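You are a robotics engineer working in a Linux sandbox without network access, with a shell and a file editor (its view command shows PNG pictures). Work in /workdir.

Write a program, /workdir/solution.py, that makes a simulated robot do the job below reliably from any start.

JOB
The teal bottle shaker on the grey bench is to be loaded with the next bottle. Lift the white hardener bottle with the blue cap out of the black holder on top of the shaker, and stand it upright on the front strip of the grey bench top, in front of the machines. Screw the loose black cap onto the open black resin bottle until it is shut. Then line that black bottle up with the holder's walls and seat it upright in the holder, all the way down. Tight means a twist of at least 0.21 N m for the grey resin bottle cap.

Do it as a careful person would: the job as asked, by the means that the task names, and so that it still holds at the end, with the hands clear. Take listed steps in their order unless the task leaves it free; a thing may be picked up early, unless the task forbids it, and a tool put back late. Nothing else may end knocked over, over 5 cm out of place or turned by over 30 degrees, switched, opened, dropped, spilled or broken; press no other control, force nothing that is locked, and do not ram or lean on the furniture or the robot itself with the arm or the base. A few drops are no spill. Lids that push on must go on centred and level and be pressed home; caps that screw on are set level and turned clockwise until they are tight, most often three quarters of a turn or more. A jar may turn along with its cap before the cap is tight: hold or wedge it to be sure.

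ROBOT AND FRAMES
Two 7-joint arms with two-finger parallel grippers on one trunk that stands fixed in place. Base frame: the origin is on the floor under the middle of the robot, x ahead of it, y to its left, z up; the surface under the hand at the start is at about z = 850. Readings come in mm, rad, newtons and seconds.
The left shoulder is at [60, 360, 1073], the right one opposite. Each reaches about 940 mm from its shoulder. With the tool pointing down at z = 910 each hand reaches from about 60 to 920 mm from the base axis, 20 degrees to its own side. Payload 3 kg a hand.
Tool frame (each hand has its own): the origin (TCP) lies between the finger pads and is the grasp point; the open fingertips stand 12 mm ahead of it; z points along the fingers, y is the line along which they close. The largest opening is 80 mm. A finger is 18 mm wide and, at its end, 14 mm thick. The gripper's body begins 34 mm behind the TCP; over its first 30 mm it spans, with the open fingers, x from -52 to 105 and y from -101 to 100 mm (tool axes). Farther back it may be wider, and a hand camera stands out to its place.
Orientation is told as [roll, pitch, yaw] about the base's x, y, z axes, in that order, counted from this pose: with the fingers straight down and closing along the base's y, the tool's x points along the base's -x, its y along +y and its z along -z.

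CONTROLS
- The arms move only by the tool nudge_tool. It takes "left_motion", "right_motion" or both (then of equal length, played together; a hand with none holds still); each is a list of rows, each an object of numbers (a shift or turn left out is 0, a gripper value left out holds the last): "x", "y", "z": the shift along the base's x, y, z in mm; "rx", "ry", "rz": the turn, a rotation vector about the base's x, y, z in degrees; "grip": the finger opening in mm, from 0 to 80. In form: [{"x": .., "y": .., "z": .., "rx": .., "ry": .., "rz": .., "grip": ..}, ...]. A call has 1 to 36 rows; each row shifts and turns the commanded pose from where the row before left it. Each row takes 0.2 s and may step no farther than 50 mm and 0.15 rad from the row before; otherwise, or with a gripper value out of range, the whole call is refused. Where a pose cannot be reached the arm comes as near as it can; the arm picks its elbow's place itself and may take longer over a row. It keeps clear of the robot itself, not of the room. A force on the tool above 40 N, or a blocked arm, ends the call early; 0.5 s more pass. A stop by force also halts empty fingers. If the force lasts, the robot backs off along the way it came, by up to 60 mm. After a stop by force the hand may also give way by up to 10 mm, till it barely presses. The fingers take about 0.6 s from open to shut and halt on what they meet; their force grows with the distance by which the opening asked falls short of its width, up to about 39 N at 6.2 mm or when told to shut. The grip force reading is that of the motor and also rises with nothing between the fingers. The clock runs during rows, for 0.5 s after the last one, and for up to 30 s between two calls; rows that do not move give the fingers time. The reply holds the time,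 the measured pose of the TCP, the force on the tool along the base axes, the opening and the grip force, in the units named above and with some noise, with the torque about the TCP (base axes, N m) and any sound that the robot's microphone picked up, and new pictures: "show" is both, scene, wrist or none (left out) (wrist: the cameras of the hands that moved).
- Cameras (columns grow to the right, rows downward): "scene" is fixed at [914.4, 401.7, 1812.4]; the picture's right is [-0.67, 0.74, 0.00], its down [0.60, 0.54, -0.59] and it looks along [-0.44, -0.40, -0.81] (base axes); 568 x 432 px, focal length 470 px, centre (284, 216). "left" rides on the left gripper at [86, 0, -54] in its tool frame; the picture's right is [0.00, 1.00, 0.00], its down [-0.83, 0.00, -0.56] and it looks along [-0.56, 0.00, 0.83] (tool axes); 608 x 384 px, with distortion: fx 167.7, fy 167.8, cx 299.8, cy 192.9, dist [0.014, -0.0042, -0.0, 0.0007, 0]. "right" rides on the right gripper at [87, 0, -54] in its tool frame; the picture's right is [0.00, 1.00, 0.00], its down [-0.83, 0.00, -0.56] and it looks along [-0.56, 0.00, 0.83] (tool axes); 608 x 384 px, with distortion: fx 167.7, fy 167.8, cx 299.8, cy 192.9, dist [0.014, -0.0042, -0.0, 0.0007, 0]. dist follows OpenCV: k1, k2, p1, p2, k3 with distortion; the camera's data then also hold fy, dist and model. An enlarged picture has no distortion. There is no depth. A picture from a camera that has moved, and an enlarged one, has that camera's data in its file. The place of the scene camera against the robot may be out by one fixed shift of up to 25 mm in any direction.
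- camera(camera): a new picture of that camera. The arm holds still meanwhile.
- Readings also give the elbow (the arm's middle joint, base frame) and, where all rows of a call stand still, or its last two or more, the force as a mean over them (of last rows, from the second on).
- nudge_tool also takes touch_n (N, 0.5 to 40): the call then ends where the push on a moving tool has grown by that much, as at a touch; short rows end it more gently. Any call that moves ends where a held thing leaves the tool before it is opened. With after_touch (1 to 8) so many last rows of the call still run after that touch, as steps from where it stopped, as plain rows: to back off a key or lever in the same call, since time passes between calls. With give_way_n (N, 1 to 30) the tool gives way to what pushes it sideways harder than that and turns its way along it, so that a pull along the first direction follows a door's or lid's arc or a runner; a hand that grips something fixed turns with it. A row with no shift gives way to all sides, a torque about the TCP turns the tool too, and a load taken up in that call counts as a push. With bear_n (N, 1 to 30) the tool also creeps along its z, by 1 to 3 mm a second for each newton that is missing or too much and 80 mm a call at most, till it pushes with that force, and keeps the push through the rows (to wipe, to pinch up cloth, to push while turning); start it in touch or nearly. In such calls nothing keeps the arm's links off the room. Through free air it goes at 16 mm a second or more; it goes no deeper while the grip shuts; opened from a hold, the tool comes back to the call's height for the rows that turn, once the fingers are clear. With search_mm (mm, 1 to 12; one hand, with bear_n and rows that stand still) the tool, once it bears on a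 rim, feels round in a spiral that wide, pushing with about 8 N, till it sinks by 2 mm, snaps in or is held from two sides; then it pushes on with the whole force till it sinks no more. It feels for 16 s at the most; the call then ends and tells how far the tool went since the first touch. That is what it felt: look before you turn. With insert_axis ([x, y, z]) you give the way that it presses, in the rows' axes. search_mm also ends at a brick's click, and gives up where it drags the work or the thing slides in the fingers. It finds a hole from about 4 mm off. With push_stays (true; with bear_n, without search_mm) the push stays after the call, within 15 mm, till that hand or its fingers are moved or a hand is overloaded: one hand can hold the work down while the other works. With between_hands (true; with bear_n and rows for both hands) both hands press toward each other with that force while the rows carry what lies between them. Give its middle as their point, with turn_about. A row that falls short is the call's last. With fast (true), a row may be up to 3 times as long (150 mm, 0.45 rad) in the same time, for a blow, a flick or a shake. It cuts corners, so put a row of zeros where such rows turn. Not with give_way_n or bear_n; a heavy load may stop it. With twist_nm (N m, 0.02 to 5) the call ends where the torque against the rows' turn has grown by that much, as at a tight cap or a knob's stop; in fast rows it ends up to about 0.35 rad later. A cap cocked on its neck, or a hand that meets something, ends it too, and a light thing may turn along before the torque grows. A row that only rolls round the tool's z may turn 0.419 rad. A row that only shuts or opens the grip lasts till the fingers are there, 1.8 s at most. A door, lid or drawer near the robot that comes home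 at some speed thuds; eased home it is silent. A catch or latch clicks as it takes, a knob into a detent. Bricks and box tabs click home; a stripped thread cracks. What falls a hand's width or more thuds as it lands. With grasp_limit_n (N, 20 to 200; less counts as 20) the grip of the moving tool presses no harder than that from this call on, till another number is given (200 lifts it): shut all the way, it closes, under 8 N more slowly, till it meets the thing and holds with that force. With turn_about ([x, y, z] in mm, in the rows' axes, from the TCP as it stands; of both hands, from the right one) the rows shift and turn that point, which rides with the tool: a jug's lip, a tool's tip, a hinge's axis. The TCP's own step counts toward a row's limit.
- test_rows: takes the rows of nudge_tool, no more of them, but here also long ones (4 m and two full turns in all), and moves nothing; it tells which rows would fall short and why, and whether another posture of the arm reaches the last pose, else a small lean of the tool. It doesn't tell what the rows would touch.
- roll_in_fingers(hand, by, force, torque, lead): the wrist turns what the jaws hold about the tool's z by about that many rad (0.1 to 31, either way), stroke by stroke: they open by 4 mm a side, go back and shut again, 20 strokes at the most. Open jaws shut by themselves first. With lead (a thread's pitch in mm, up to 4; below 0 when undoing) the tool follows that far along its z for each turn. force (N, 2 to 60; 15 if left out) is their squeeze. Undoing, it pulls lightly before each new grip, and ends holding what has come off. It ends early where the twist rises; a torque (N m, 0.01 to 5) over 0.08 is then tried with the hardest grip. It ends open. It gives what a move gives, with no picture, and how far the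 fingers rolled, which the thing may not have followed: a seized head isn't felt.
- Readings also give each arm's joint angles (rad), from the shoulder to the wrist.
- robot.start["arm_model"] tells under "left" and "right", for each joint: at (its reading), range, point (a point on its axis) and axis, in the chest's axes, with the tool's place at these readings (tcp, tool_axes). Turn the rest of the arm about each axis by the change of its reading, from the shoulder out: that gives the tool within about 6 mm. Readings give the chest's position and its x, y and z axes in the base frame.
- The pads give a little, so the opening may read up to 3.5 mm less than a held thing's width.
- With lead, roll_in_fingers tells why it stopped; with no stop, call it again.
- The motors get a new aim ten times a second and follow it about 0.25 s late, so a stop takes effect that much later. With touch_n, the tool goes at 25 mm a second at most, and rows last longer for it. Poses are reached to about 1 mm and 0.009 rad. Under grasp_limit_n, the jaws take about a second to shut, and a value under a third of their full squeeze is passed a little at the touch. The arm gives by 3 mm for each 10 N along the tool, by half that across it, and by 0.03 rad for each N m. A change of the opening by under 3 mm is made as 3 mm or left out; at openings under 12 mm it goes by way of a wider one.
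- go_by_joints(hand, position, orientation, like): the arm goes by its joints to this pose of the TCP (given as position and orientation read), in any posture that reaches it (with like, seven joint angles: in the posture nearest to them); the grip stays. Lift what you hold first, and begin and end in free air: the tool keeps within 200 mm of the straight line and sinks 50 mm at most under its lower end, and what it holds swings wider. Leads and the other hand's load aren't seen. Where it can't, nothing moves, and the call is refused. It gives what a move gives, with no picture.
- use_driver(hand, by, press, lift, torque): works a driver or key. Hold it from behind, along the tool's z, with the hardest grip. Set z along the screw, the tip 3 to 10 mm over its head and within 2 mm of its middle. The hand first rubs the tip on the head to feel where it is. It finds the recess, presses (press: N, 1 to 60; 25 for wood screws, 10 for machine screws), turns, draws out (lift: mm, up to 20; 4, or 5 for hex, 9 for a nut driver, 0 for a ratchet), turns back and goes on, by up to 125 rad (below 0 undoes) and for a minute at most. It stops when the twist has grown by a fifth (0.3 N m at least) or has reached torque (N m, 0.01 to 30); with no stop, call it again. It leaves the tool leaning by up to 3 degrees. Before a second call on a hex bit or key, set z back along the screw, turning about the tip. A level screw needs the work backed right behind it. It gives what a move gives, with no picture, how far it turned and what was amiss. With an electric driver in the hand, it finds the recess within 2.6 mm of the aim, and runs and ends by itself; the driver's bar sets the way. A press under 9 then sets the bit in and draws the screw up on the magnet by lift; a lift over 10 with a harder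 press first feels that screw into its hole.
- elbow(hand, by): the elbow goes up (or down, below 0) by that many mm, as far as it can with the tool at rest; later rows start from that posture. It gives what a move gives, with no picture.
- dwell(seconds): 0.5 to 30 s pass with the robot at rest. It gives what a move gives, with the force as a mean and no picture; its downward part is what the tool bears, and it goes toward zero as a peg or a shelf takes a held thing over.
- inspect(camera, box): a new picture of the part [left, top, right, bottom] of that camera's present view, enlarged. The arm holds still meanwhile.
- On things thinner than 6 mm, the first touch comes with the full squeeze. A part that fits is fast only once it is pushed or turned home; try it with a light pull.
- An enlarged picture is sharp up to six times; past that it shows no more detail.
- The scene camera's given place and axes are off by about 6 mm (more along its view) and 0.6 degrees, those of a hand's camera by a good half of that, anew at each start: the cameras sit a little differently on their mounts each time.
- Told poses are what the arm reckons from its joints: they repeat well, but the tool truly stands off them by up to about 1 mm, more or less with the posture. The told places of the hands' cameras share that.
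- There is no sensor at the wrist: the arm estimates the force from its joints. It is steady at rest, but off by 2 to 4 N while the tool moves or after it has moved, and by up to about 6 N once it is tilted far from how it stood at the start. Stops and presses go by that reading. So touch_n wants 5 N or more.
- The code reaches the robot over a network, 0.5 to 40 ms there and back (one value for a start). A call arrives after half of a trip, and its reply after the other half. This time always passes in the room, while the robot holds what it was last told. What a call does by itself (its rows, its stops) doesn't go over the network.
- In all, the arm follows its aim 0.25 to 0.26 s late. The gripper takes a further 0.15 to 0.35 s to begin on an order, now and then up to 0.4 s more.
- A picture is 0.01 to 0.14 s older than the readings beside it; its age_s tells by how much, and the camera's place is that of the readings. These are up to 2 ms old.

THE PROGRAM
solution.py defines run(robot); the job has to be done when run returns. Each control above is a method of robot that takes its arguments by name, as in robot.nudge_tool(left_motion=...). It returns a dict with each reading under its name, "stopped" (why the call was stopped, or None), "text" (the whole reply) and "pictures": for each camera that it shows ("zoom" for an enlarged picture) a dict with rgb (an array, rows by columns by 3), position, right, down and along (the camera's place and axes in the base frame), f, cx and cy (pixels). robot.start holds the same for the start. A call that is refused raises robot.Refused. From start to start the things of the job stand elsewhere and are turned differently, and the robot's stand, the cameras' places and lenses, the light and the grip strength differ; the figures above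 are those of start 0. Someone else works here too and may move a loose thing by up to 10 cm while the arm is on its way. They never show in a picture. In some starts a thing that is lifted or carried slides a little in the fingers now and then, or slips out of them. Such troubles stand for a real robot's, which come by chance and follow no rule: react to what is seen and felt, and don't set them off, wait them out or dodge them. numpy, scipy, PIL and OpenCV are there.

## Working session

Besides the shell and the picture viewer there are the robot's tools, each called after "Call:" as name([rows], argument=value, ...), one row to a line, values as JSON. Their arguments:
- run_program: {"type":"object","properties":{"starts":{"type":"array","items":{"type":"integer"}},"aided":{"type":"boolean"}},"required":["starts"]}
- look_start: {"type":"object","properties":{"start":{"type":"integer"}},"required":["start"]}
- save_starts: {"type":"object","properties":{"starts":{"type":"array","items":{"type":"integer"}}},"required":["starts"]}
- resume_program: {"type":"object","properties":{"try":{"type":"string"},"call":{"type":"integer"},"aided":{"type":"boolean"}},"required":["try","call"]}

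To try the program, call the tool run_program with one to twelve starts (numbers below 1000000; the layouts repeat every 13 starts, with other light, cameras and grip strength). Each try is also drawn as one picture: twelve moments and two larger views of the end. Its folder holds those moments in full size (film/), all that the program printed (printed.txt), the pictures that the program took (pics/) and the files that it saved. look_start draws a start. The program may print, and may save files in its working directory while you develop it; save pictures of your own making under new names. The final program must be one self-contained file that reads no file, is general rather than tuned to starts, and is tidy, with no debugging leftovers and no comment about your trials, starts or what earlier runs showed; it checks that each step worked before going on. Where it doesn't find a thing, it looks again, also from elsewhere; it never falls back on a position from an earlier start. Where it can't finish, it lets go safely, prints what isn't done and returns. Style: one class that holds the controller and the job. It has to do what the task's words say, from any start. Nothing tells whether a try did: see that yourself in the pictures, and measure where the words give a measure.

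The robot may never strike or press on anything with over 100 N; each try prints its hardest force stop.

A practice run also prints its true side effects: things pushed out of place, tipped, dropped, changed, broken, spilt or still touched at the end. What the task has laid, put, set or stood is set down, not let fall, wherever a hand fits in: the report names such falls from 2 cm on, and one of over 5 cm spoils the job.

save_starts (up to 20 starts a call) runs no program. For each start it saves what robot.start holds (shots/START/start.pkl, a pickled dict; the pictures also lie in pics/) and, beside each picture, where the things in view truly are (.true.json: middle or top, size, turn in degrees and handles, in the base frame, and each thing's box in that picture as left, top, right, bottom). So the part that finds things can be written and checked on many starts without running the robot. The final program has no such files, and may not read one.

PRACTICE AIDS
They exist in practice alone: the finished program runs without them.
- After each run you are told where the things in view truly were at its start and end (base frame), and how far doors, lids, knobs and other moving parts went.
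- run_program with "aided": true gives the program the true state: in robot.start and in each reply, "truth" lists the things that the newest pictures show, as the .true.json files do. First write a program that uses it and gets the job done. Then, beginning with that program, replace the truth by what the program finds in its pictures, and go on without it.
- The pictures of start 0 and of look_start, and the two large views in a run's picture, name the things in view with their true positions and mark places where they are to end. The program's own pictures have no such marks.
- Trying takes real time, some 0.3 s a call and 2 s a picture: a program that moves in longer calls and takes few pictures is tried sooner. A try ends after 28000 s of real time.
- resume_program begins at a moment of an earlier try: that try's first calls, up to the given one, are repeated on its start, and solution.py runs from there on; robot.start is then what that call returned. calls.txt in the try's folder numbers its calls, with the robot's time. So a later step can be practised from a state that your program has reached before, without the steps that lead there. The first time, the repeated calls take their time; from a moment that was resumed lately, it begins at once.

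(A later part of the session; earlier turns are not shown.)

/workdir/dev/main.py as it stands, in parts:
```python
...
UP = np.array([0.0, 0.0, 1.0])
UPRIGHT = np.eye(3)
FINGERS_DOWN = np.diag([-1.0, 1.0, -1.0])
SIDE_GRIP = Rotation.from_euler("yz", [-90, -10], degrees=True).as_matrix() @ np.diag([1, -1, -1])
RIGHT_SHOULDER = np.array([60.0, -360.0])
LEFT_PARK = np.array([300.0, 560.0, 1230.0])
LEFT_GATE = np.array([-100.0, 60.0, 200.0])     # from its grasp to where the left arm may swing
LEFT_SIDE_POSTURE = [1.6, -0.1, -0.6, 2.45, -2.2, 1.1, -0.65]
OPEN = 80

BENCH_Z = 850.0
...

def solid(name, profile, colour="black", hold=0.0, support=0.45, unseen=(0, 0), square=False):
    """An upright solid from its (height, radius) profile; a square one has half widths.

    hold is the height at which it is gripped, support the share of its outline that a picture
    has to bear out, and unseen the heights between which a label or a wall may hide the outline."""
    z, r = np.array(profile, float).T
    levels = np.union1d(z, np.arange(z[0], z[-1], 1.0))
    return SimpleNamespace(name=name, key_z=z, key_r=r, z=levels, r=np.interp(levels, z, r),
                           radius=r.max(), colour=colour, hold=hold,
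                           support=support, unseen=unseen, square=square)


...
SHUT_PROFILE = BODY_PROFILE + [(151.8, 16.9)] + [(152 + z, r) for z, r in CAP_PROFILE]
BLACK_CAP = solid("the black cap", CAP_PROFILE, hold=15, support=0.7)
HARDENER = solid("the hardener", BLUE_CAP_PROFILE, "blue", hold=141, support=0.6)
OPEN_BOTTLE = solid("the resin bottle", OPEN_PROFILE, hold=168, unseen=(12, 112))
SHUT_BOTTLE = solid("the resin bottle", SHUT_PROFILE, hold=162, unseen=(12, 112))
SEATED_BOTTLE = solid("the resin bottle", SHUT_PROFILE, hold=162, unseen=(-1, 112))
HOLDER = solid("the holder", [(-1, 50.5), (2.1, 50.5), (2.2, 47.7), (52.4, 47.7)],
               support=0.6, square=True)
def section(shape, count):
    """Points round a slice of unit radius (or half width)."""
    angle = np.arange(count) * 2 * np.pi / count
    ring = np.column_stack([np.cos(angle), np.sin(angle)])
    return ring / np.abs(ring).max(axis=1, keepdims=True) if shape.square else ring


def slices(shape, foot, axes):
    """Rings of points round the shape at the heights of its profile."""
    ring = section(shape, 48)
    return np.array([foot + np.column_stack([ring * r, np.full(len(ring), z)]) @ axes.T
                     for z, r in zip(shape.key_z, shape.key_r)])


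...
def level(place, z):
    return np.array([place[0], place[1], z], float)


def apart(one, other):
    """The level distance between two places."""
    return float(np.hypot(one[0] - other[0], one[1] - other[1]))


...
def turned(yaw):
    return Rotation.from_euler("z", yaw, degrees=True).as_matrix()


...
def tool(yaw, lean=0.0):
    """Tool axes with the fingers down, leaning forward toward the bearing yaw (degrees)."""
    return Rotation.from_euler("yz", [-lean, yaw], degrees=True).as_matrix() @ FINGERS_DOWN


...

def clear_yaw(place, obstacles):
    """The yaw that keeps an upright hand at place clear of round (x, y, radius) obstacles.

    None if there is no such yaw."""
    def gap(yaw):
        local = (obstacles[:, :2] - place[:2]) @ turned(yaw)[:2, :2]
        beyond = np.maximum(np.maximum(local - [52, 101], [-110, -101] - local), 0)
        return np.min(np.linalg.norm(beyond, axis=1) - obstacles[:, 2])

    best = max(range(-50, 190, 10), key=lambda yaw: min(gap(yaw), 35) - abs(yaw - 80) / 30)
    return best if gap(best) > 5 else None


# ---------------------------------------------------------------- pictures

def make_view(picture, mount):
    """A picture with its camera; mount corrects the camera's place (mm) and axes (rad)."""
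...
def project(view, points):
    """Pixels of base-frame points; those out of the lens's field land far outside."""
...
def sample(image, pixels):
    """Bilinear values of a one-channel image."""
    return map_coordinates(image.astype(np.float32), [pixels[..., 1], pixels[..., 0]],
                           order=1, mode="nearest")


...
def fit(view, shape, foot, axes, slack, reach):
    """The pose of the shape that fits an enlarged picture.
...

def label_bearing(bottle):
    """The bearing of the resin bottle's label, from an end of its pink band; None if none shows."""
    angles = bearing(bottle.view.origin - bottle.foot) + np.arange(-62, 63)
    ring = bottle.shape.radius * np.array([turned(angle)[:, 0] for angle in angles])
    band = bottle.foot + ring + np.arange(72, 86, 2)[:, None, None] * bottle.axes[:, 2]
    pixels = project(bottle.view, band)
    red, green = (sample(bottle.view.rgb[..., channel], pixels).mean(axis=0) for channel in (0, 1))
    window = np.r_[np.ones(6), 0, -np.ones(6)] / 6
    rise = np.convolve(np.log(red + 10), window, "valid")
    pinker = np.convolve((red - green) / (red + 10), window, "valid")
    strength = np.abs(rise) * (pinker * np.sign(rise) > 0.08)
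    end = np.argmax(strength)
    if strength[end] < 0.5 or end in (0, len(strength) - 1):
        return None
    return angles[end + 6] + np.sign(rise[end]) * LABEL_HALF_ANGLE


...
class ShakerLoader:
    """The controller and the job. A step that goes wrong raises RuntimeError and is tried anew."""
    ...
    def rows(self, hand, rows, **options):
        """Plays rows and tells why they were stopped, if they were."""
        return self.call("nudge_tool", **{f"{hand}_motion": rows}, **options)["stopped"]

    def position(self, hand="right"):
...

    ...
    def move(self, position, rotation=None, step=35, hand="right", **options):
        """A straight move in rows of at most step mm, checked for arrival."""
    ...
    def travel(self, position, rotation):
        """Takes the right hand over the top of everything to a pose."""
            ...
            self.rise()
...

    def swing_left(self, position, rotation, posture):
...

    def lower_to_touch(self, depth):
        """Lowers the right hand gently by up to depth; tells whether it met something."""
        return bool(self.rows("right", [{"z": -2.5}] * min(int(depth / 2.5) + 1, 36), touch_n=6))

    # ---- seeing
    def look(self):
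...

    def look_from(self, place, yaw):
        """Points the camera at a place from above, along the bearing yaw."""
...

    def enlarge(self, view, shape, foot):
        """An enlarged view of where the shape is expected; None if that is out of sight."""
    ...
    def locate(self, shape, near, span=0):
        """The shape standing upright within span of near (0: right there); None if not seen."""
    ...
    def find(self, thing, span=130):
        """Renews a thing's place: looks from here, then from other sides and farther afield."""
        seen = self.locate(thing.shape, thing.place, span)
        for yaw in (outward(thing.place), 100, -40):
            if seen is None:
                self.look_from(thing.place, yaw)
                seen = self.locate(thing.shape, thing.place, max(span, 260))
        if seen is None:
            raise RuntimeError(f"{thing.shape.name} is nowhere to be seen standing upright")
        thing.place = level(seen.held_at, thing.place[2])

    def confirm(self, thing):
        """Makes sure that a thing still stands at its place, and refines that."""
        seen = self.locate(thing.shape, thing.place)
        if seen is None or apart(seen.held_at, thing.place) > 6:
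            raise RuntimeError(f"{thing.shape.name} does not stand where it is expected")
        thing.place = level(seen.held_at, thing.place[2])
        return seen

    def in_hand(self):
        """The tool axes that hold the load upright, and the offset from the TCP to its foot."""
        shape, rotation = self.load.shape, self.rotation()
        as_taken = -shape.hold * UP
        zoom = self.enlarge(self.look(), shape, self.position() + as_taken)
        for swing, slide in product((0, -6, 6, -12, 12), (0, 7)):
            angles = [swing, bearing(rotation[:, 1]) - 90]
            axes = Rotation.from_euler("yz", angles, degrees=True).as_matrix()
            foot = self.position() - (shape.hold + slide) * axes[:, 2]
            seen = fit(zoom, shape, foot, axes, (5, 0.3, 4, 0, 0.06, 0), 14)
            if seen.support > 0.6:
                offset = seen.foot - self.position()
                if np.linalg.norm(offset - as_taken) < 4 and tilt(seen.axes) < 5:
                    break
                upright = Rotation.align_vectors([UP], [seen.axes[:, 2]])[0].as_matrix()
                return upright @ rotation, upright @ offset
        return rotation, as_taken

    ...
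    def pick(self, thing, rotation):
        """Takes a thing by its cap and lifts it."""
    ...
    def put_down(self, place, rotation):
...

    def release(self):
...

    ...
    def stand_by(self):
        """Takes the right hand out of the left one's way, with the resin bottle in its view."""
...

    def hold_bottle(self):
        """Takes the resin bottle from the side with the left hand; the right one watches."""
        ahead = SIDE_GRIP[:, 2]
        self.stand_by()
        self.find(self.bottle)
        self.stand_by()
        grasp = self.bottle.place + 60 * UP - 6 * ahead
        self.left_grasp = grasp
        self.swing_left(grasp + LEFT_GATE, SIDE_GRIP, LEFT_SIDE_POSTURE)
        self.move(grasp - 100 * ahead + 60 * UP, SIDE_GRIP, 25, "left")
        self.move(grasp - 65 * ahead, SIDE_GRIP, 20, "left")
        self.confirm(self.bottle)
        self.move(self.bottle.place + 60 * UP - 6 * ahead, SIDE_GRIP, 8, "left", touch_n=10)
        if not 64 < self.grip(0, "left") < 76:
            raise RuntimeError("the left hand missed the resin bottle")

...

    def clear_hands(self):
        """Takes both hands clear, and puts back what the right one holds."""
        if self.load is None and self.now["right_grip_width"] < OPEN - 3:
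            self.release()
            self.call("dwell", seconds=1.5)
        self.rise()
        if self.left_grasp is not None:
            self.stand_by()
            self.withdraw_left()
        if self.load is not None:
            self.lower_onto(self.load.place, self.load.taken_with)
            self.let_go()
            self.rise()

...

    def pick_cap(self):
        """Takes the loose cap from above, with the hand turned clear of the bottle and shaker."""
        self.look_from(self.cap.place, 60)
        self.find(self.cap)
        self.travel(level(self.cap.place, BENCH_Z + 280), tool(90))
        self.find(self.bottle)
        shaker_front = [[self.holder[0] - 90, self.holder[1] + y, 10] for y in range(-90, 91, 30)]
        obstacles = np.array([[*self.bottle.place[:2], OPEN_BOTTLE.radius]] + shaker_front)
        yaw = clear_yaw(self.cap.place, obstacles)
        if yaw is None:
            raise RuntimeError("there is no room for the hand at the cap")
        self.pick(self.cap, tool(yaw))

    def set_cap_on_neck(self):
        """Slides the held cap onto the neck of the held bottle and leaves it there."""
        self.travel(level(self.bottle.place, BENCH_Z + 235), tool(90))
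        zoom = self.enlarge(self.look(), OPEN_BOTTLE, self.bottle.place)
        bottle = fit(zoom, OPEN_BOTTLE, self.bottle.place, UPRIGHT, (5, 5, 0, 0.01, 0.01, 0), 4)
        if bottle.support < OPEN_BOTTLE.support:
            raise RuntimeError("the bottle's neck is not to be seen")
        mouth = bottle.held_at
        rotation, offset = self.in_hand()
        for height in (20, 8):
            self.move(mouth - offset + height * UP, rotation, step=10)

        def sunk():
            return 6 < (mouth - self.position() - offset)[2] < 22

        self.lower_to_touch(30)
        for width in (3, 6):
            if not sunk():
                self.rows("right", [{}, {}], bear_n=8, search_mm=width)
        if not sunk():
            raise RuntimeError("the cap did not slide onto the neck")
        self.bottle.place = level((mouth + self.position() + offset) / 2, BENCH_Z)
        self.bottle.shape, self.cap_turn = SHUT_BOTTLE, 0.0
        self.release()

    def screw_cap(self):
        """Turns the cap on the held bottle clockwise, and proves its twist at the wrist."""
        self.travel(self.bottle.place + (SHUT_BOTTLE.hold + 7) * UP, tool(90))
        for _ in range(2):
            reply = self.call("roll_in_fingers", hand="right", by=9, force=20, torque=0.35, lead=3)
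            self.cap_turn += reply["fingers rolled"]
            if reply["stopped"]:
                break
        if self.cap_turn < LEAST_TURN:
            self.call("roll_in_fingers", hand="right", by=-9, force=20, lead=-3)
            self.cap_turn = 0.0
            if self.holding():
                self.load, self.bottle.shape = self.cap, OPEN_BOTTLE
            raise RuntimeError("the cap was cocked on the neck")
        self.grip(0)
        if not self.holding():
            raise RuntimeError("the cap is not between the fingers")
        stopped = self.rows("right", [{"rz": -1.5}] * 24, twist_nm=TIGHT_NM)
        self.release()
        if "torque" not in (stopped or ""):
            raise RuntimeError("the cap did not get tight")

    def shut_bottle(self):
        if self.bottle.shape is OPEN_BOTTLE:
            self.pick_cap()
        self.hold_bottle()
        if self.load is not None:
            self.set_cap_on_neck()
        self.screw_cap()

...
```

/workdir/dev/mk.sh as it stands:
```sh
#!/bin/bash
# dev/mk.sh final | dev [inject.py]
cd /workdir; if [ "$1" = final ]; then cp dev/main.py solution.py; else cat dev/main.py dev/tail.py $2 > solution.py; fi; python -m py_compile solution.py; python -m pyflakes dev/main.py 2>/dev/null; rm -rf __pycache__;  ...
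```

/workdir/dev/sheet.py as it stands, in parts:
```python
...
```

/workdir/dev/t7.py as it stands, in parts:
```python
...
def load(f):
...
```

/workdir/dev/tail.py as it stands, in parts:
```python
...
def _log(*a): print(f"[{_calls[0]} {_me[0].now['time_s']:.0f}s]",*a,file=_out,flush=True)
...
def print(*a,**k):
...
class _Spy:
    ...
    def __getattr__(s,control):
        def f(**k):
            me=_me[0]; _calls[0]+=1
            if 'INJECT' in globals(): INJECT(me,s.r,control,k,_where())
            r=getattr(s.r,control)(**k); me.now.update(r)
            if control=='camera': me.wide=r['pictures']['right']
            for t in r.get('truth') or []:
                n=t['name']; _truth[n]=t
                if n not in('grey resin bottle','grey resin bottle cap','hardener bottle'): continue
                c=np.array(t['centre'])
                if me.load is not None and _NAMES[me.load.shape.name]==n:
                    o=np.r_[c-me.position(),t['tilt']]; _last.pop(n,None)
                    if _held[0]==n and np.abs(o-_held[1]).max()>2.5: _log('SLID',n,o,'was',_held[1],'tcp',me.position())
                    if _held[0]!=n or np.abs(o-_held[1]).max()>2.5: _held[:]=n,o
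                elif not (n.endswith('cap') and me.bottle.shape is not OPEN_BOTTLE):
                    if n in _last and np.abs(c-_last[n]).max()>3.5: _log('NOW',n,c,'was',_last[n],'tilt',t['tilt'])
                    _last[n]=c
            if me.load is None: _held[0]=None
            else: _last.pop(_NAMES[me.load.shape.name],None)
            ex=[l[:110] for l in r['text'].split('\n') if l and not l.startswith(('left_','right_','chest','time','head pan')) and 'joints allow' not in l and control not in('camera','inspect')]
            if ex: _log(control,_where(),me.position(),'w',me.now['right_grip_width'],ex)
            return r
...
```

View /workdir/v/a.png

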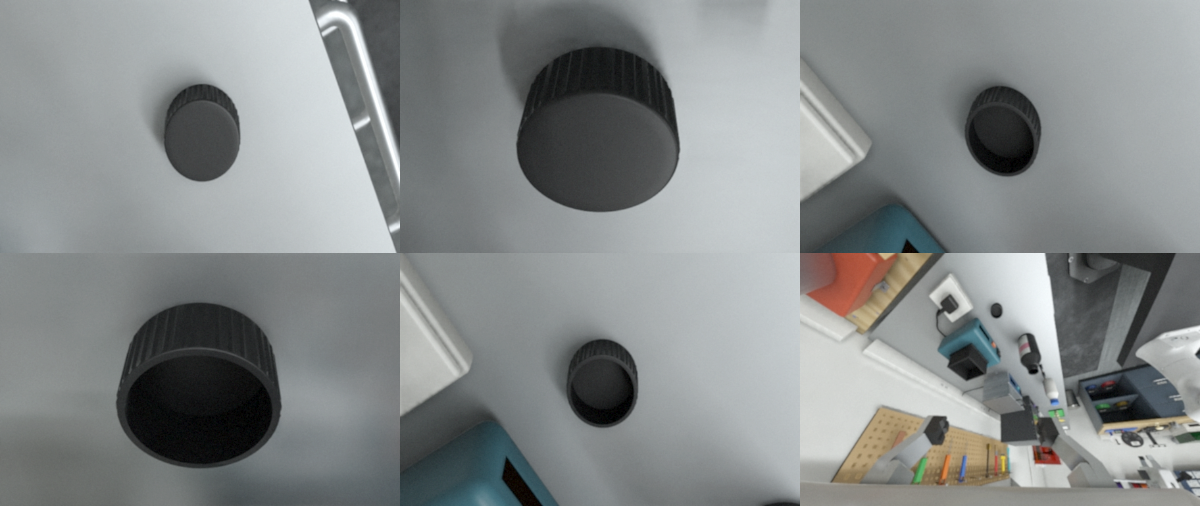

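```bash
cd /workdir; cat > /tmp/e.py <<'E'
import sys,glob,pickle,numpy as np,time
sys.path.insert(0,'/workdir/dev')
from main import *
res={}
for f in sorted(glob.glob('/workdir/runs/01[45]*/f*.pkl')):
    d=pickle.load(open(f,'rb'))
    if d['shape']['name']!='the black cap' or 'in_hand' in d['where']: continue
    v=make_view(d['pic'],d['mount']); g=v.rgb.mean(axis=2)
    ring=np.column_stack([section(BLACK_CAP,32),np.zeros(32)])
    top=d['foot']+20*d['axes'][:,2]
    val=lambda r: sample(g,project(v,top+r*ring))
    # evenness of the top
    vals=np.r_[val(5),val(10),val(15)]
    k=('hover' if 'pick>' in d['where'] and 'cap_grip' not in d['where'] else 'far',d['truth']['tilt']>90)
    res.setdefault(k,[]).append((np.median(val(14))/np.median(val(18.5)),np.quantile(val(14),.25)/np.median(val(18.5))))
for k,v in res.items(): v=np.array(v); print(k,len(v),v.min(0).round(2),v.max(0).round(2))
E
python /tmp/e.py; cat dev/fv.py | head -30; grep -h "pick>confirm.*bottle" runs/015*/log.txt | sed -E 's/.*(fit[0-9]+).* d0/\1 d0/' ; echo; grep -h "turn_to_walls.*fit\|fit.*turn_to_walls" runs/015*/log.txt | sed -E 's/.*(fit[0-9]+).* d0/\1 d0/'; python dev/fv.py 015_start215:26 015_start208:26 015_start213:26 | cut -c1-50
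```

```text
('far', False) 108 [0.95 0.91] [1.15 1.11]
('hover', False) 18 [0.73 0.59] [1.01 0.84]
('far', True) 4 [0.18 0.06] [0.24 0.11]
('hover', True) 1 [0.16 0.1 ] [0.16 0.1 ]
"""fv.py run:fitno ... : refit with the current main.py and draw"""
import sys,pickle,glob; sys.path.insert(0,'dev')
from main import *
import main
from sheet import sheet
np.set_printoptions(precision=2,suppress=True,linewidth=200)
def shape_of(d):
    s=d['shape']
    return next(v for v in vars(main).values() if isinstance(v,SimpleNamespace) and v.name==s['name'] and abs(v.height-s['height'])<1.5 and (v.unseen[0]<0)==(s.get('lowest',-1)>0 or s.get('unseen',(0,))[0]<0))
def draw(r):
    im=r.view.rgb[:,:,::-1].copy()
    for p in outline(r.view,r.shape,r.foot,r.axes): cv2.circle(im,(int(p[0]),int(p[1])),1,(255,255,0),-1)
    for p,e in zip(r.edges.pixels,misfit(r.view,r.shape,r.foot,r.axes,r.edges)): cv2.circle(im,(int(round(p[0])),int(round(p[1]))),2,(0,255,0) if abs(e)<.35 else (0,255,255) if abs(e)<.7 else (0,0,255),-1)
    return im
def get(a):
    run,n=a.split(':'); return pickle.load(open(glob.glob(f'runs/{run}/f{int(n):03d}.pkl')[0],'rb'))
if __name__=='__main__':
    ims=[]
    for a in sys.argv[1:]:
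        d=get(a); r=fit(make_view(d['pic'],d['mount']),shape_of(d),d['foot0'],d['axes0'],d['slack'],d['reach']); t=d['truth']
        print(a,d['where'],'foot',r.foot,'top',r.foot+r.axes[:,2]*r.shape.height,'tcp',d['tcp'],'sup %.2f'%r.support,t and t['centre']); ims.append(draw(r))
    sheet(ims,'v/a.png',h=370)
fit26 d0 [ 1.4  0.5 -0.8] tilt 0.5 sup 0.65 err [-0.5  0.3 -0.8] ttilt 0
fit26 d0 [0.3 0.9 1.9] tilt 1.1 sup 0.53 err [-3.   0.2  1.9] ttilt 0
fit26 d0 [-0.1 -0.2 -0.9] tilt 1.1 sup 0.87 err [ 2.9  0.5 -0.9] ttilt 0
fit26 d0 [-0.1  1.2 -0.8] tilt 0.6 sup 0.68 err [ 2.   0.  -0.8] ttilt 0
fit27 d0 [ 0.3  0.1 -0.6] tilt 0.1 sup 0.87 err [ 0.5  0.  -0.6] ttilt 0
fit26 d0 [ 0.6  0.2 -0.1] tilt 0.2 sup 0.85 err [ 0.1 -0.3 -0.1] ttilt 0
fit26 d0 [ 0.1 -0.3 -0.4] tilt 0.7 sup 0.76 err [ 2.1 -0.7 -0.4] ttilt 0
fit26 d0 [-1.1 -0.1  2.2] tilt 0.2 sup 0.41 err [-1.6  0.9  2.2] ttilt 0
fit29 d0 [ 0.6 -1.1 -1.3] tilt 0.3 sup 0.53 err [-0.5 -0.3 -1.3] ttilt 0
fit27 d0 [ 0.2  1.3 -0.6] tilt 0.3 sup 0.92 err [-0.8 -0.7 -0.6] ttilt 0

fit25 d0 [ 1.1  0.2 -0. ] tilt 0.4 sup 0.94 err [-0.5 -0.3 -0. ] ttilt 0
fit25 d0 [1.2 0.4 0.1] tilt 0.5 sup 0.87 err [-0.3 -0.8  0.1] ttilt 0
fit25 d0 [ 1.   0.4 -0.6] tilt 0.1 sup 0.92 err [-0.  -0.1 -0.6] ttilt 0
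fit25 d0 [ 1.3 -0.7 -1.3] tilt 0.1 sup 0.91 err [ 0.9 -0.3 -1.3] ttilt 0
fit25 d0 [ 1.1  0.4 -0.8] tilt 0.1 sup 0.95 err [ 0.7 -0.1 -0.8] ttilt 0
fit26 d0 [-0.3 -0.2 -0.4] tilt 0.1 sup 0.66 err [ 0.3 -0.2 -0.4] ttilt 0
fit25 d0 [ 1.1  0.4 -0.3] tilt 0.2 sup 0.96 err [ 0.1 -0.4 -0.3] ttilt 0
fit25 d0 [ 0.6  0.4 -0.1] tilt 0.0 sup 0.92 err [ 0.2 -0.4 -0.1] ttilt 0
fit25 d0 [ 0.9  0.8 -1.3] tilt 0.1 sup 0.95 err [-0.1  0.5 -1.3] ttilt 0
fit28 d0 [ 0.8  0.8 -1.1] tilt 0.1 sup 0.93 err [-0.3  0.4 -1.1] ttilt 0
fit25 d0 [ 0.9 -0.1 -0.1] tilt 0.2 sup 0.97 err [-0.7 -1.  -0.1] ttilt 0
fit26 d0 [0.7 0.2 0.6] tilt 0.3 sup 0.63 err [-0.2 -1.6  0.6] ttilt 0Traceback (most recent call last):
  File "/workdir/dev/fv.py", line 20, in <module>
    d=get(a); r=fit(make_view(d['pic'],d['mount']),shape_of(d),d['foot0'],d['axes0'],d['slack'],d['reach']); t=d['truth']
                                                   ~~~~~~~~^^^
  File "/workdir/dev/fv.py", line 9, in shape_of
    return next(v for v in vars(main).values() if isinstance(v,SimpleNamespace) and v.name==s['name'] and abs(v.height-s['height'])<1.5 and (v.unseen[0]<0)==(s.get('lowest',-1)>0 or s.get('unseen',(0,))[0]<0))
  File "/workdir/dev/fv.py", line 9, in <genexpr>
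    return next(v for v in vars(main).values() if isinstance(v,SimpleNamespace) and v.name==s['name'] and abs(v.height-s['height'])<1.5 and (v.unseen[0]<0)==(s.get('lowest',-1)>0 or s.get('unseen',(0,))[0]<0))
                                                                                                              ^^^^^^^^
AttributeError: 'types.SimpleNamespace' object has no attribute 'height'
```

View /workdir/v/a.png

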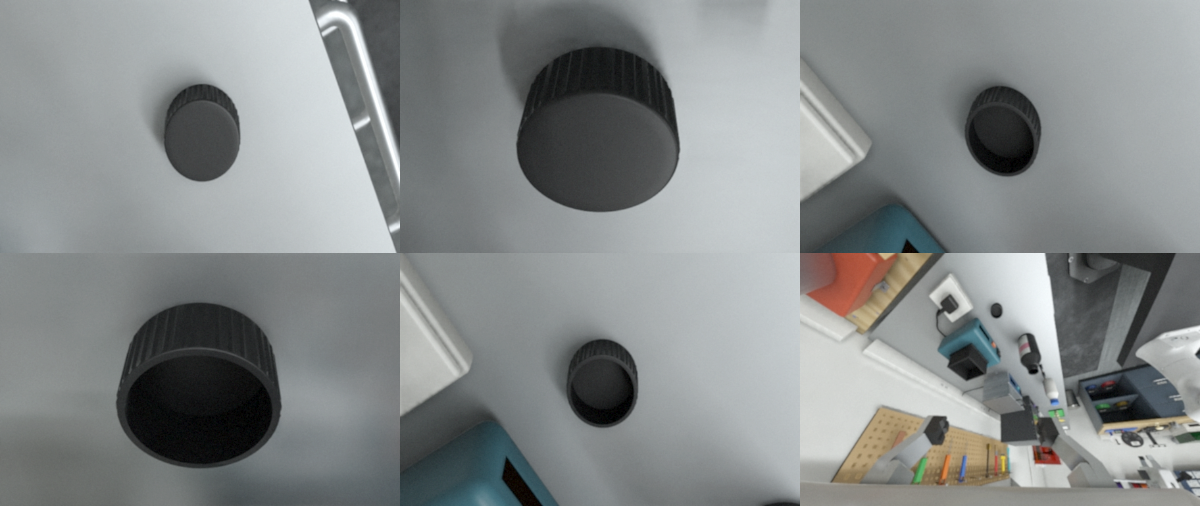

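```bash
cd /workdir; sed -i "s/abs(v.height-s\['height'\])<1.5/abs(v.z[-1]-s['z'][-1])<1.5/; s/r.shape.height/r.shape.z[-1]/" dev/fv.py; python - <<'E'
p='dev/main.py'; s=open(p).read()
def rep(a,b):
    global s
    assert s.count(a)==1,a
    s=s.replace(a,b)
rep("support=0.45, unseen","support=0.35, unseen")
rep('''def label_bearing(bottle):''','''def upside_down(cap):
    """Whether the black cap, seen from above, shows a dark hollow within a lighter rim."""
    ring = np.column_stack([section(cap.shape, 32), np.zeros(32)])
    top = cap.foot + cap.shape.z[-1] * cap.axes[:, 2]
    inner, rim = (np.median(sample(cap.view.rgb.mean(axis=2), project(cap.view, top + r * ring)))
                  for r in (14, 18.5))
    return inner < 0.55 * rim


def label_bearing(bottle):''')
a=s.index("def clear_yaw"); b=s.index("# ---------------------------------------------------------------- pictures")
s=s[:a]+'''def clear_grip(position, obstacles):
    """The yaw and lean that keep the hand at a TCP position clear of the obstacles' points.

    None if there are none."""
    def gap(yaw, lean):
        local = (obstacles - position) @ tool(yaw, lean)
        beyond = np.maximum(np.maximum(local - HAND_BOX[1], HAND_BOX[0] - local), 0)
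        return np.linalg.norm(beyond, axis=1).min()

    for lean, least in ((0, 10), (14, 4)):
        best = max(range(-50, 190, 10), key=lambda yaw: min(gap(yaw, lean), 35) - abs(yaw - 80) / 30)
        if gap(best, lean) > least:
            return best, lean
    return None


'''+s[b:]
rep("OPEN = 80\n","HAND_BOX = np.array([[-52, -101, -250], [110, 101, -34]])   # the gripper's body, in tool axes\nOPEN = 80\n")
rep('''HOLDER = solid(''','''SHAKER = solid("the shaker", [(z, 93) for z in range(0, 91, 10)], square=True)
HOLDER = solid(''')
rep("CAP_PROFILE, hold=15,","CAP_PROFILE, hold=16,")
rep('''        thing.place = level(seen.held_at, thing.place[2])

    def confirm(self, thing):
        """Makes sure that a thing still stands at its place, and refines that."""
        seen = self.locate(thing.shape, thing.place)
        if seen is None or apart(seen.held_at, thing.place) > 6:
            raise RuntimeError(f"{thing.shape.name} does not stand where it is expected")
        thing.place = level(seen.held_at, thing.place[2])
        return seen
''','''        thing.place = level(seen.held_at, thing.place[2])
        return seen

    def confirm(self, thing):
        """Makes sure that a thing stands at its place."""
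        seen = self.locate(thing.shape, thing.place)
        if seen is None or apart(seen.held_at, thing.place) > 8:
            raise RuntimeError(f"{thing.shape.name} does not stand where it is expected")
        return seen
''')
rep('''    def in_hand(self):
        """The tool axes that hold the load upright, and the offset from the TCP to its foot."""
''','''    def in_hand(self, doubt=1.5):
        """The tool axes that hold the load upright, and the offset from the TCP to its foot.

        A load that seems to have slid by less than doubt (mm) counts as sitting as it was taken."""
''')
rep("np.linalg.norm(offset - as_taken) < 4 and","np.linalg.norm(offset - as_taken) < doubt and")
rep('''    def lower_to_touch(self, depth):
        """Lowers the right hand gently by up to depth; tells whether it met something."""
        return bool(self.rows("right", [{"z": -2.5}] * min(int(depth / 2.5) + 1, 36), touch_n=6))
''','''    def lower_to_touch(self, depth, hand="right"):
        """Lowers a hand gently by up to depth; tells whether it met something."""
        return bool(self.rows(hand, [{"z": -2.5}] * int(depth / 2.5), touch_n=6))
''')
a=s.index("    def hold_bottle(self):"); b=s.index("    def clear_hands(self):")
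s=s[:a]+'''    def take_from_side(self, height):
        """Shuts the left hand round the resin bottle's axis at a height; gives its opening."""
        self.stand_by()
        self.find(self.bottle)
        self.stand_by()
        self.left_grasp = self.bottle.place + height * UP - 7 * AHEAD
        self.swing_left(self.left_gate(), SIDE_GRIP, LEFT_SIDE_POSTURE)
        self.move(self.left_grasp - 100 * AHEAD + 60 * UP, SIDE_GRIP, 25, "left")
        self.move(self.left_grasp - 65 * AHEAD, SIDE_GRIP, 20, "left")
        self.confirm(self.bottle)
        self.move(self.left_grasp, SIDE_GRIP, 8, "left", touch_n=10)
        return self.grip(0, "left")

    def left_gate(self):
        """The place from which the left arm swings clear of what stands on the bench."""
        return level(self.left_grasp + [-100, 60, 0], BENCH_Z + 260)

    def roll_left(self, degrees):
        turn = dict(zip(("rx", "ry", "rz"), (AHEAD * degrees / 15).tolist()))
        self.rows("left", [turn] * 15 + [{}])

    def withdraw_left(self):
        """Backs the left hand off the bottle, and lifts it before it swings over the bench."""
        self.grip(OPEN, "left")
        if apart(self.position("left"), self.left_grasp) < 95:
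            self.move(level(self.left_grasp - 70 * AHEAD, self.position("left")[2]), None, 12, "left")
            self.move(self.left_grasp - 100 * AHEAD + 60 * UP, None, 20, "left")
        if apart(self.position("left"), self.left_grasp) < 150:
            self.move(self.left_gate(), None, 25, "left")
        self.swing_left(LEFT_PARK, FINGERS_DOWN, self.left_parked)
        self.left_grasp = None

'''+s[b:]
rep("LEFT_GATE = np.array([-100.0, 60.0, 200.0])     # from its grasp to where the left arm may swing\n","")
rep("RIGHT_SHOULDER =","AHEAD = SIDE_GRIP[:, 2]\nRIGHT_SHOULDER =")
a=s.index("    def pick_cap(self):"); b=s.index("    def screw_cap(self):")
s=s[:a]+'''    def pick_cap(self):
        """Takes the loose cap clear of the bottle and shaker; tells whether it is right side up."""
        self.look_from(self.cap.place, 60)
        upturned = upside_down(self.find(self.cap))
        self.travel(level(self.cap.place, BENCH_Z + 280), tool(90))
        self.find(self.bottle)
        obstacles = np.vstack([slices(OPEN_BOTTLE, self.bottle.place, UPRIGHT),
                               slices(SHAKER, level(self.holder, BENCH_Z), UPRIGHT)])
        grip = clear_grip(self.cap.place + BLACK_CAP.hold * UP, obstacles.reshape(-1, 3))
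        if grip is None:
            raise RuntimeError("there is no room for the hand at the cap")
        self.cap.lean = grip[1]
        self.pick(self.cap, tool(*grip))
        return not upturned

    def slide_onto_neck(self, hand, position, rotation):
        """Lowers the cap over the neck; at the given TCP pose its rim is level with the mouth."""
        def sunk():
            return 6 < position[2] - self.position(hand)[2] < 22

        for height in (20, 8):
            self.move(position + height * UP, rotation, 10, hand)
        self.lower_to_touch(32, hand)
        for width in (3, 6):
            if not sunk():
                self.rows(hand, [{}, {}], bear_n=8, search_mm=width, insert_axis=[0, 0, -1])
        return sunk()

    def set_cap_on_neck(self):
        """Slides the cap in the right hand onto the neck of the held bottle and leaves it there."""
        self.travel(level(self.bottle.place, BENCH_Z + 235), tool(90, self.cap.lean))
        zoom = self.enlarge(self.look(), OPEN_BOTTLE, self.bottle.place)
        bottle = fit(zoom, OPEN_BOTTLE, self.bottle.place, UPRIGHT, (5, 5, 0, 0.01, 0.01, 0), 4)
        if bottle.support < OPEN_BOTTLE.support:
            raise RuntimeError("the bottle's neck is not to be seen")
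        rotation, offset = self.in_hand(doubt=4)
        if not self.slide_onto_neck("right", bottle.held_at - offset, rotation):
            raise RuntimeError("the cap did not slide onto the neck")
        self.bottle.place = level((bottle.held_at + self.position() + offset) / 2, BENCH_Z)
        self.bottle.shape, self.cap_turn = SHUT_BOTTLE, 0.0
        self.release()

    def turn_cap_over(self):
        """The left hand rolls over the upturned cap on the bottle's mouth and sets it on."""
        opening = self.take_from_side(OPEN_BOTTLE.hold + 10)
        self.cap.place = self.bottle.place      # where to look for it, should it fall
        if opening > 36:
            self.move(self.left_grasp + 25 * UP, SIDE_GRIP, 8, "left")
            self.move(self.left_grasp + 30 * UP - 15 * AHEAD, SIDE_GRIP, 8, "left")
            self.roll_left(180)
            self.slide_onto_neck("left", self.left_grasp, SIDE_GRIP @ turned(180))
        if self.now["left_grip_width"] < 36:
            raise RuntimeError("the left hand lost the cap")
        self.bottle.shape, self.cap_turn = SHUT_BOTTLE, 0.0
        self.withdraw_left()

'''+s[b:]
rep('''        if self.bottle.shape is OPEN_BOTTLE:
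            self.pick_cap()
        self.hold_bottle()
''','''        if self.bottle.shape is OPEN_BOTTLE and self.cap.place[2] == BENCH_Z and not self.pick_cap():
            self.put_down(self.bottle.place + OPEN_BOTTLE.hold * UP, tool(90, self.cap.lean))
        if self.bottle.shape is OPEN_BOTTLE and self.load is None:
            self.turn_cap_over()
        if not 64 < self.take_from_side(60) < 76:
            raise RuntimeError("the left hand missed the resin bottle")
''')
open(p,'w').write(s)
E
cat > dev/inj_flip.py <<'E'

# resume after the cap's slip on start 214
def _survey(self):
    self.left_parked=list(self.now["left_joint angles"]); self.mount=np.array(MOUNT)
    self.bottle.place=np.array([640.,-98,850]); self.cap.place=np.array([600.,-250,850])
    self.holder=np.array([840.,-190,946]); self.strip_x=611; self.hardener.place=np.array([612.,239,850])
ShakerLoader.survey=_survey
_uh=ShakerLoader.unload_hardener; _first=[1]
def _unload(self):
    if _first: _first.pop(); return
    _uh(self)
ShakerLoader.unload_hardener=_unload
def INJECT(me,robot,control,k,where):
    if 'turn_cap_over' in where and control!='camera' and control!='inspect': _log('L',where.split('>')[-1],me.position('left'),np.round(me.now['left_joint angles'],2).tolist(),me.now['left_grip_width'])
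E
python -c "
import pickle; print('MOUNT=',pickle.load(open('runs/015_start214/f016.pkl','rb'))['mount'].tolist())" >> dev/inj_flip.py
sed -i 's/^                    if _held\[0\]==n and np.abs(o-_held\[1\]).max()>2.5: _log/                    if n.endswith("cap"): o[3]=0\n                    if _held[0]==n and np.abs(o-_held[1]).max()>3.5: _log/; s/if _held\[0\]!=n or np.abs(o-_held\[1\]).max()>2.5/if _held[0]!=n or np.abs(o-_held[1]).max()>3.5/' dev/tail.py
dev/mk.sh dev dev/inj_flip.py; sed -n 76,83p runs/015_start214/calls.txt
```

```text
931 solution.py
dev/main.py: 132 long
dev/main.py: 624 long
dev/main.py: 780 long
76 84.4 s nudge_tool
77 85.7 s nudge_tool
78 88.9 s nudge_tool
79 90.6 s nudge_tool
80 92.6 s dwell
81 94.5 s nudge_tool
82 95.4 s nudge_tool
83 95.4 s camera
```

Call:
resume_program(try="015_start214", call=80, aided=true)

```text
start 214: the program ran to its end; ended at 321 s after 136 calls; force stops 0; side effects: none; picture: runs/016_start214/film.png
truly, at the start (base frame, mm): hardener bottle middle [840.0, -190.0, 1020.0], turned 90.0 degrees; resin bench front edge top [610.0, 360.0, 850.0], turned -90.0 degrees; grey resin bottle middle [640.0, -98.0, 934.0], turned 62.0 degrees; sooty hot end middle [620.0, 150.0, 873.0], turned -90.0 degrees; sooty hot end middle [620.0, 80.0, 873.0], turned -90.0 degrees; hardener bottle cap middle [840.0, -190.0, 1087.0], turned 90.0 degrees; ultrasonic cleaner lid middle [854.0, 130.0, 1005.0], turned to -0.0 degrees (shut 0.0, open 95.0); ultrasonic cleaner power switch middle [774.0, 200.0, 902.0], turned to -7.0 degrees (shut -7.0, open 7.0); ultrasonic cleaner clean button middle [774.0, 155.0, 898.0], slid to -0.0 (shut 0.0, open 3.0); grey resin bottle cap middle [600.0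, -250.0, 860.0], turned 90.0 degrees; stirring stick middle [746.0, -460.0, 920.0], turned 90.0 degrees; mixing cup middle [620.0, -530.0, 893.0], turned -110.0 degrees; curing chamber door middle [762.0, 466.0, 1044.0], turned to 0.0 degrees (shut 0.0, open 110.0); washed resin castle middle [610.0, 410.0, 882.0], turned -90.0 degrees; stirrer pot middle [730.0, -460.0, 890.0], turned 90.0 degrees
truly, at the end (base frame, mm): hardener bottle middle [612.0, 239.0, 924.0], turned 125.0 degrees; resin bench front edge top [610.0, 360.0, 850.0], turned -90.0 degrees; grey resin bottle middle [839.0, -191.0, 1030.0], turned 91.0 degrees; bottle shaker holder well top [840.0, -190.0, 946.0], turned -90.0 degrees; hardener bottle cap middle [612.0, 239.0, 991.0], turned 125.0 degrees; sooty hot end middle [620.0, 150.0, 873.0], turned -90.0 degrees; sooty hot end middle [620.0, 80.0, 873.0], turned -90.0 degrees; ultrasonic cleaner lid middle [854.0, 130.0, 1005.0], turned to -0.0 degrees (shut 0.0, open 95.0); ultrasonic cleaner clean button middle [774.0, 155.0, 898.0], slid to -0.0 (shut 0.0, open 3.0); ultrasonic cleaner power switch middle [774.0, 200.0, 902.0], turned to -7.0 degrees (shut -7.0, open 7.0)
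truly, parts that move: ultrasonic cleaner lid turns from 0 (shut) to 95 (open) degrees: -0 at the start, -0 to -0 on the way, -0 at the end; ultrasonic cleaner power switch turns from -7 (shut) to 7 (open) degrees: -7 at the start, -7 to -7 on the way, -7 at the end; ultrasonic cleaner clean button slides from 0 (shut) to 3 (open) mm: -0 at the start, -0 to -0 on the way, -0 at the end; curing chamber door turns from 0 (shut) to 110 (open) degrees: 0 at the start, 0 to 0 on the way, 0 at the end; bottle shaker power switch turns from -7 (shut) to 7 (open) degrees: -7 at the start, -7 to -7 on the way, -7 at the end; bottle shaker mix button slides from 0 (shut) to 3 (open) mm: -0 at the start, -0 to -0 on the way, -0 at the end; bottle shaker holder slides from -8 (shut) to 8 (open) mm: -0 at the start, -0 to -0 on the way, -0 at the end; vacuum pot power switch turns from -7 (shut) to 7 (open) degrees: -7 at the start, -7 to -7 on the way, -7 at the end
Could not screw the cap onto the resin bottle: the black cap slipped out of the fingers
The shaker is loaded.
```

```bash
cd /workdir; python dev/sum.py | grep -v '^\s*$' | cut -c1-260
```

```text
016_start214 
   [17 115s] SLID grey resin bottle cap [ -27.2   -1.7 -323.     0. ] was [ 0.7  0.  -5.9  0. ] tcp [ 673.2 -270.3 1185. ]
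   [17 115s] nudge_tool shut_bottle>pick_cap>pick>rise [ 673.2 -270.3 1185. ] w 26.9 ['heard: thud', 'stopped in row 13 (right hand): the held thing left the tool; the commanded pose is now the measured 
   [17 115s] PRINT Could not screw the cap onto the resin bottle: the black cap slipped out of the fingers
   <1034.4> 
   [45 158s] L rise [ 299.5  560.4 1230. ] [-0.01, -0.88, -0.42, 2.33, -0.32, 1.64, -0.31] 79.9
   [46 160s] L travel [ 299.4  560.5 1230. ] [-0.01, -0.88, -0.42, 2.33, -0.32, 1.64, -0.31] 79.9
   [47 161s] L travel [ 299.6  560.  1230. ] [-0.01, -0.88, -0.42, 2.33, -0.32, 1.64, -0.31] 79.9
   (take_from #8 bottle s0.21 e32 t0.6) 
   [51 162s] L travel [ 299.4  560.4 1230. ] [-0.01, -0.88, -0.42, 2.33, -0.32, 1.64, -0.31] 79.9
   [52 163s] L swing_left [ 299.5  560.3 1229.9] [-0.01, -0.88, -0.42, 2.33, -0.32, 1.64, -0.31] 79.9
   [53 167s] L take_from_side [ 532.9  -37.7 1109.3] [1.36, 0.0, -0.51, 2.33, -2.29, 0.96, -0.58] 79.9
   [54 168s] L take_from_side [ 534.9  -80.  1088.5] [1.49, 0.16, -0.6, 2.22, -2.21, 0.96, -0.54] 79.9
   [57 170s] L take_from_side [ 569.7  -85.8 1028.3] [1.42, 0.37, -0.58, 2.12, -2.24, 0.93, -0.38] 79.9
   [58 173s] L grip [ 633.7  -96.8 1028.3] [1.3, 0.52, -0.57, 1.91, -2.27, 0.81, -0.36] 79.9
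   [59 175s] L turn_cap_over [ 633.7  -96.8 1028.2] [1.3, 0.52, -0.57, 1.91, -2.27, 0.81, -0.36] 38.4
   [59 176s] NOW grey resin bottle cap [ 640.  -98. 1052.] was [ 641.  -97. 1028.] tilt 180
   [60 176s] L turn_cap_over [ 633.3  -97.8 1052.7] [1.3, 0.47, -0.58, 1.9, -2.26, 0.78, -0.41] 38.4
   [60 178s] NOW grey resin bottle cap [ 626.  -95. 1058.] was [ 640.  -98. 1052.] tilt 180
   [61 178s] L roll_left [ 618.8  -94.7 1058.4] [1.32, 0.42, -0.58, 1.96, -2.27, 0.81, -0.42] 38.4
   [62 181s] L slide_onto_neck [ 618.4  -94.8 1058.3] [1.75, 0.69, -1.11, 1.91, -2.14, 0.57, -3.37] 38.4
   [62 182s] NOW grey resin bottle cap [ 641.  -98. 1048.] was [ 625.  -95. 1059.] tilt 0
   [63 182s] L slide_onto_neck [ 633.9  -97.5 1047.9] [1.68, 0.73, -1.07, 1.86, -2.17, 0.55, -3.33] 38.4
   [63 183s] NOW grey resin bottle cap [ 640.  -98. 1037.] was [ 641.  -98. 1048.] tilt 0
   [64 183s] L lower_to_touch [ 633.6  -97.4 1036.2] [1.68, 0.75, -1.06, 1.86, -2.17, 0.56, -3.31] 38.4
   [64 186s] NOW grey resin bottle cap [ 640.  -97. 1015.] was [ 640.  -98. 1037.] tilt 0
   <1184.6> 
   [65 186s] L grip [ 633.6  -96.5 1013.9] [1.66, 0.79, -1.03, 1.86, -2.17, 0.59, -3.27] 38.4
   [66 188s] L withdraw_left [ 633.5  -96.9 1013.9] [1.66, 0.79, -1.03, 1.86, -2.17, 0.59, -3.27] 79.9
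   [67 190s] L withdraw_left [ 564.9  -84.9 1013. ] [1.88, 0.67, -1.1, 2.09, -2.14, 0.69, -3.3] 79.9
   [68 192s] L withdraw_left [ 534.2  -79.6 1089. ] [2.12, 0.45, -1.31, 2.18, -2.12, 0.71, -3.5] 79.9
   [69 193s] L swing_left [ 533.6  -38.2 1109.4] [2.32, 0.49, -1.58, 2.26, -2.2, 0.62, -3.42] 79.9
   <rolled: 4.363 tight> <twist row 3> {None -28.0} {-28.91 -28.0} <1108.4> LOADED
```

```bash
cd /workdir; python - <<'E'
import pickle,glob
f=sorted(glob.glob('/workdir/shots/*/start.pkl'))[0]
d=pickle.load(open(f,'rb'))
m=d['arm_model']['left']
print([j['range'] for j in (m['joints'] if 'joints' in m else m) if isinstance(j,dict)] or m)
E
ls runs/016_start214/film; python dev/sheet.py v/a.png 330 $(ls runs/016_start214/film/* | sed -n '4,7p')
```

```text
{'at': [0.42743, -0.2145, 0.12741, 1.93958, 0.02827, 1.41511, 0.54699], 'range': [[-2.86234, 2.86234], [-1.72788, 1.72788], [-2.86234, 2.86234], [0.10472, 3.03687], [-2.86234, 2.86234], [-0.57596, 3.12414], [-3.64774, 2.07694]], 'point': [[60.0, 360.0, 0.0], [60.0, 360.0, 0.0], [-1.2, 387.9, 308.8], [67.2, 345.2, 326.2], [400.8, 139.1, 348.0], [400.8, 139.1, 348.0], [475.9, 93.3, 241.0]], 'axis': [[0.0, 0.0, -1.0], [0.4145, 0.9101, 0.0], [0.1938, -0.0883, -0.9771], [0.524, 0.8513, 0.027], [-0.8434, 0.5143, 0.1552], [0.5205, 0.8539, -0.001], [0.0007, 0.0007, 1.0]], 'slides': [False, False, False, False, False, False, False], 'tcp': [475.8, 93.2, 141.0], 'tool_axes': [[-1.0, 0.0004, 0.0007], [0.0004, 1.0, -0.0007], [-0.0007, -0.0007, -1.0]]}
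00_0s.png
01_21s.png
02_39s.png
03_64s.png
04_80s.png
05_99s.png
06_131s.png
07_155s.png
08_183s.png
09_244s.png
10_288s.png
11_321s.png
```

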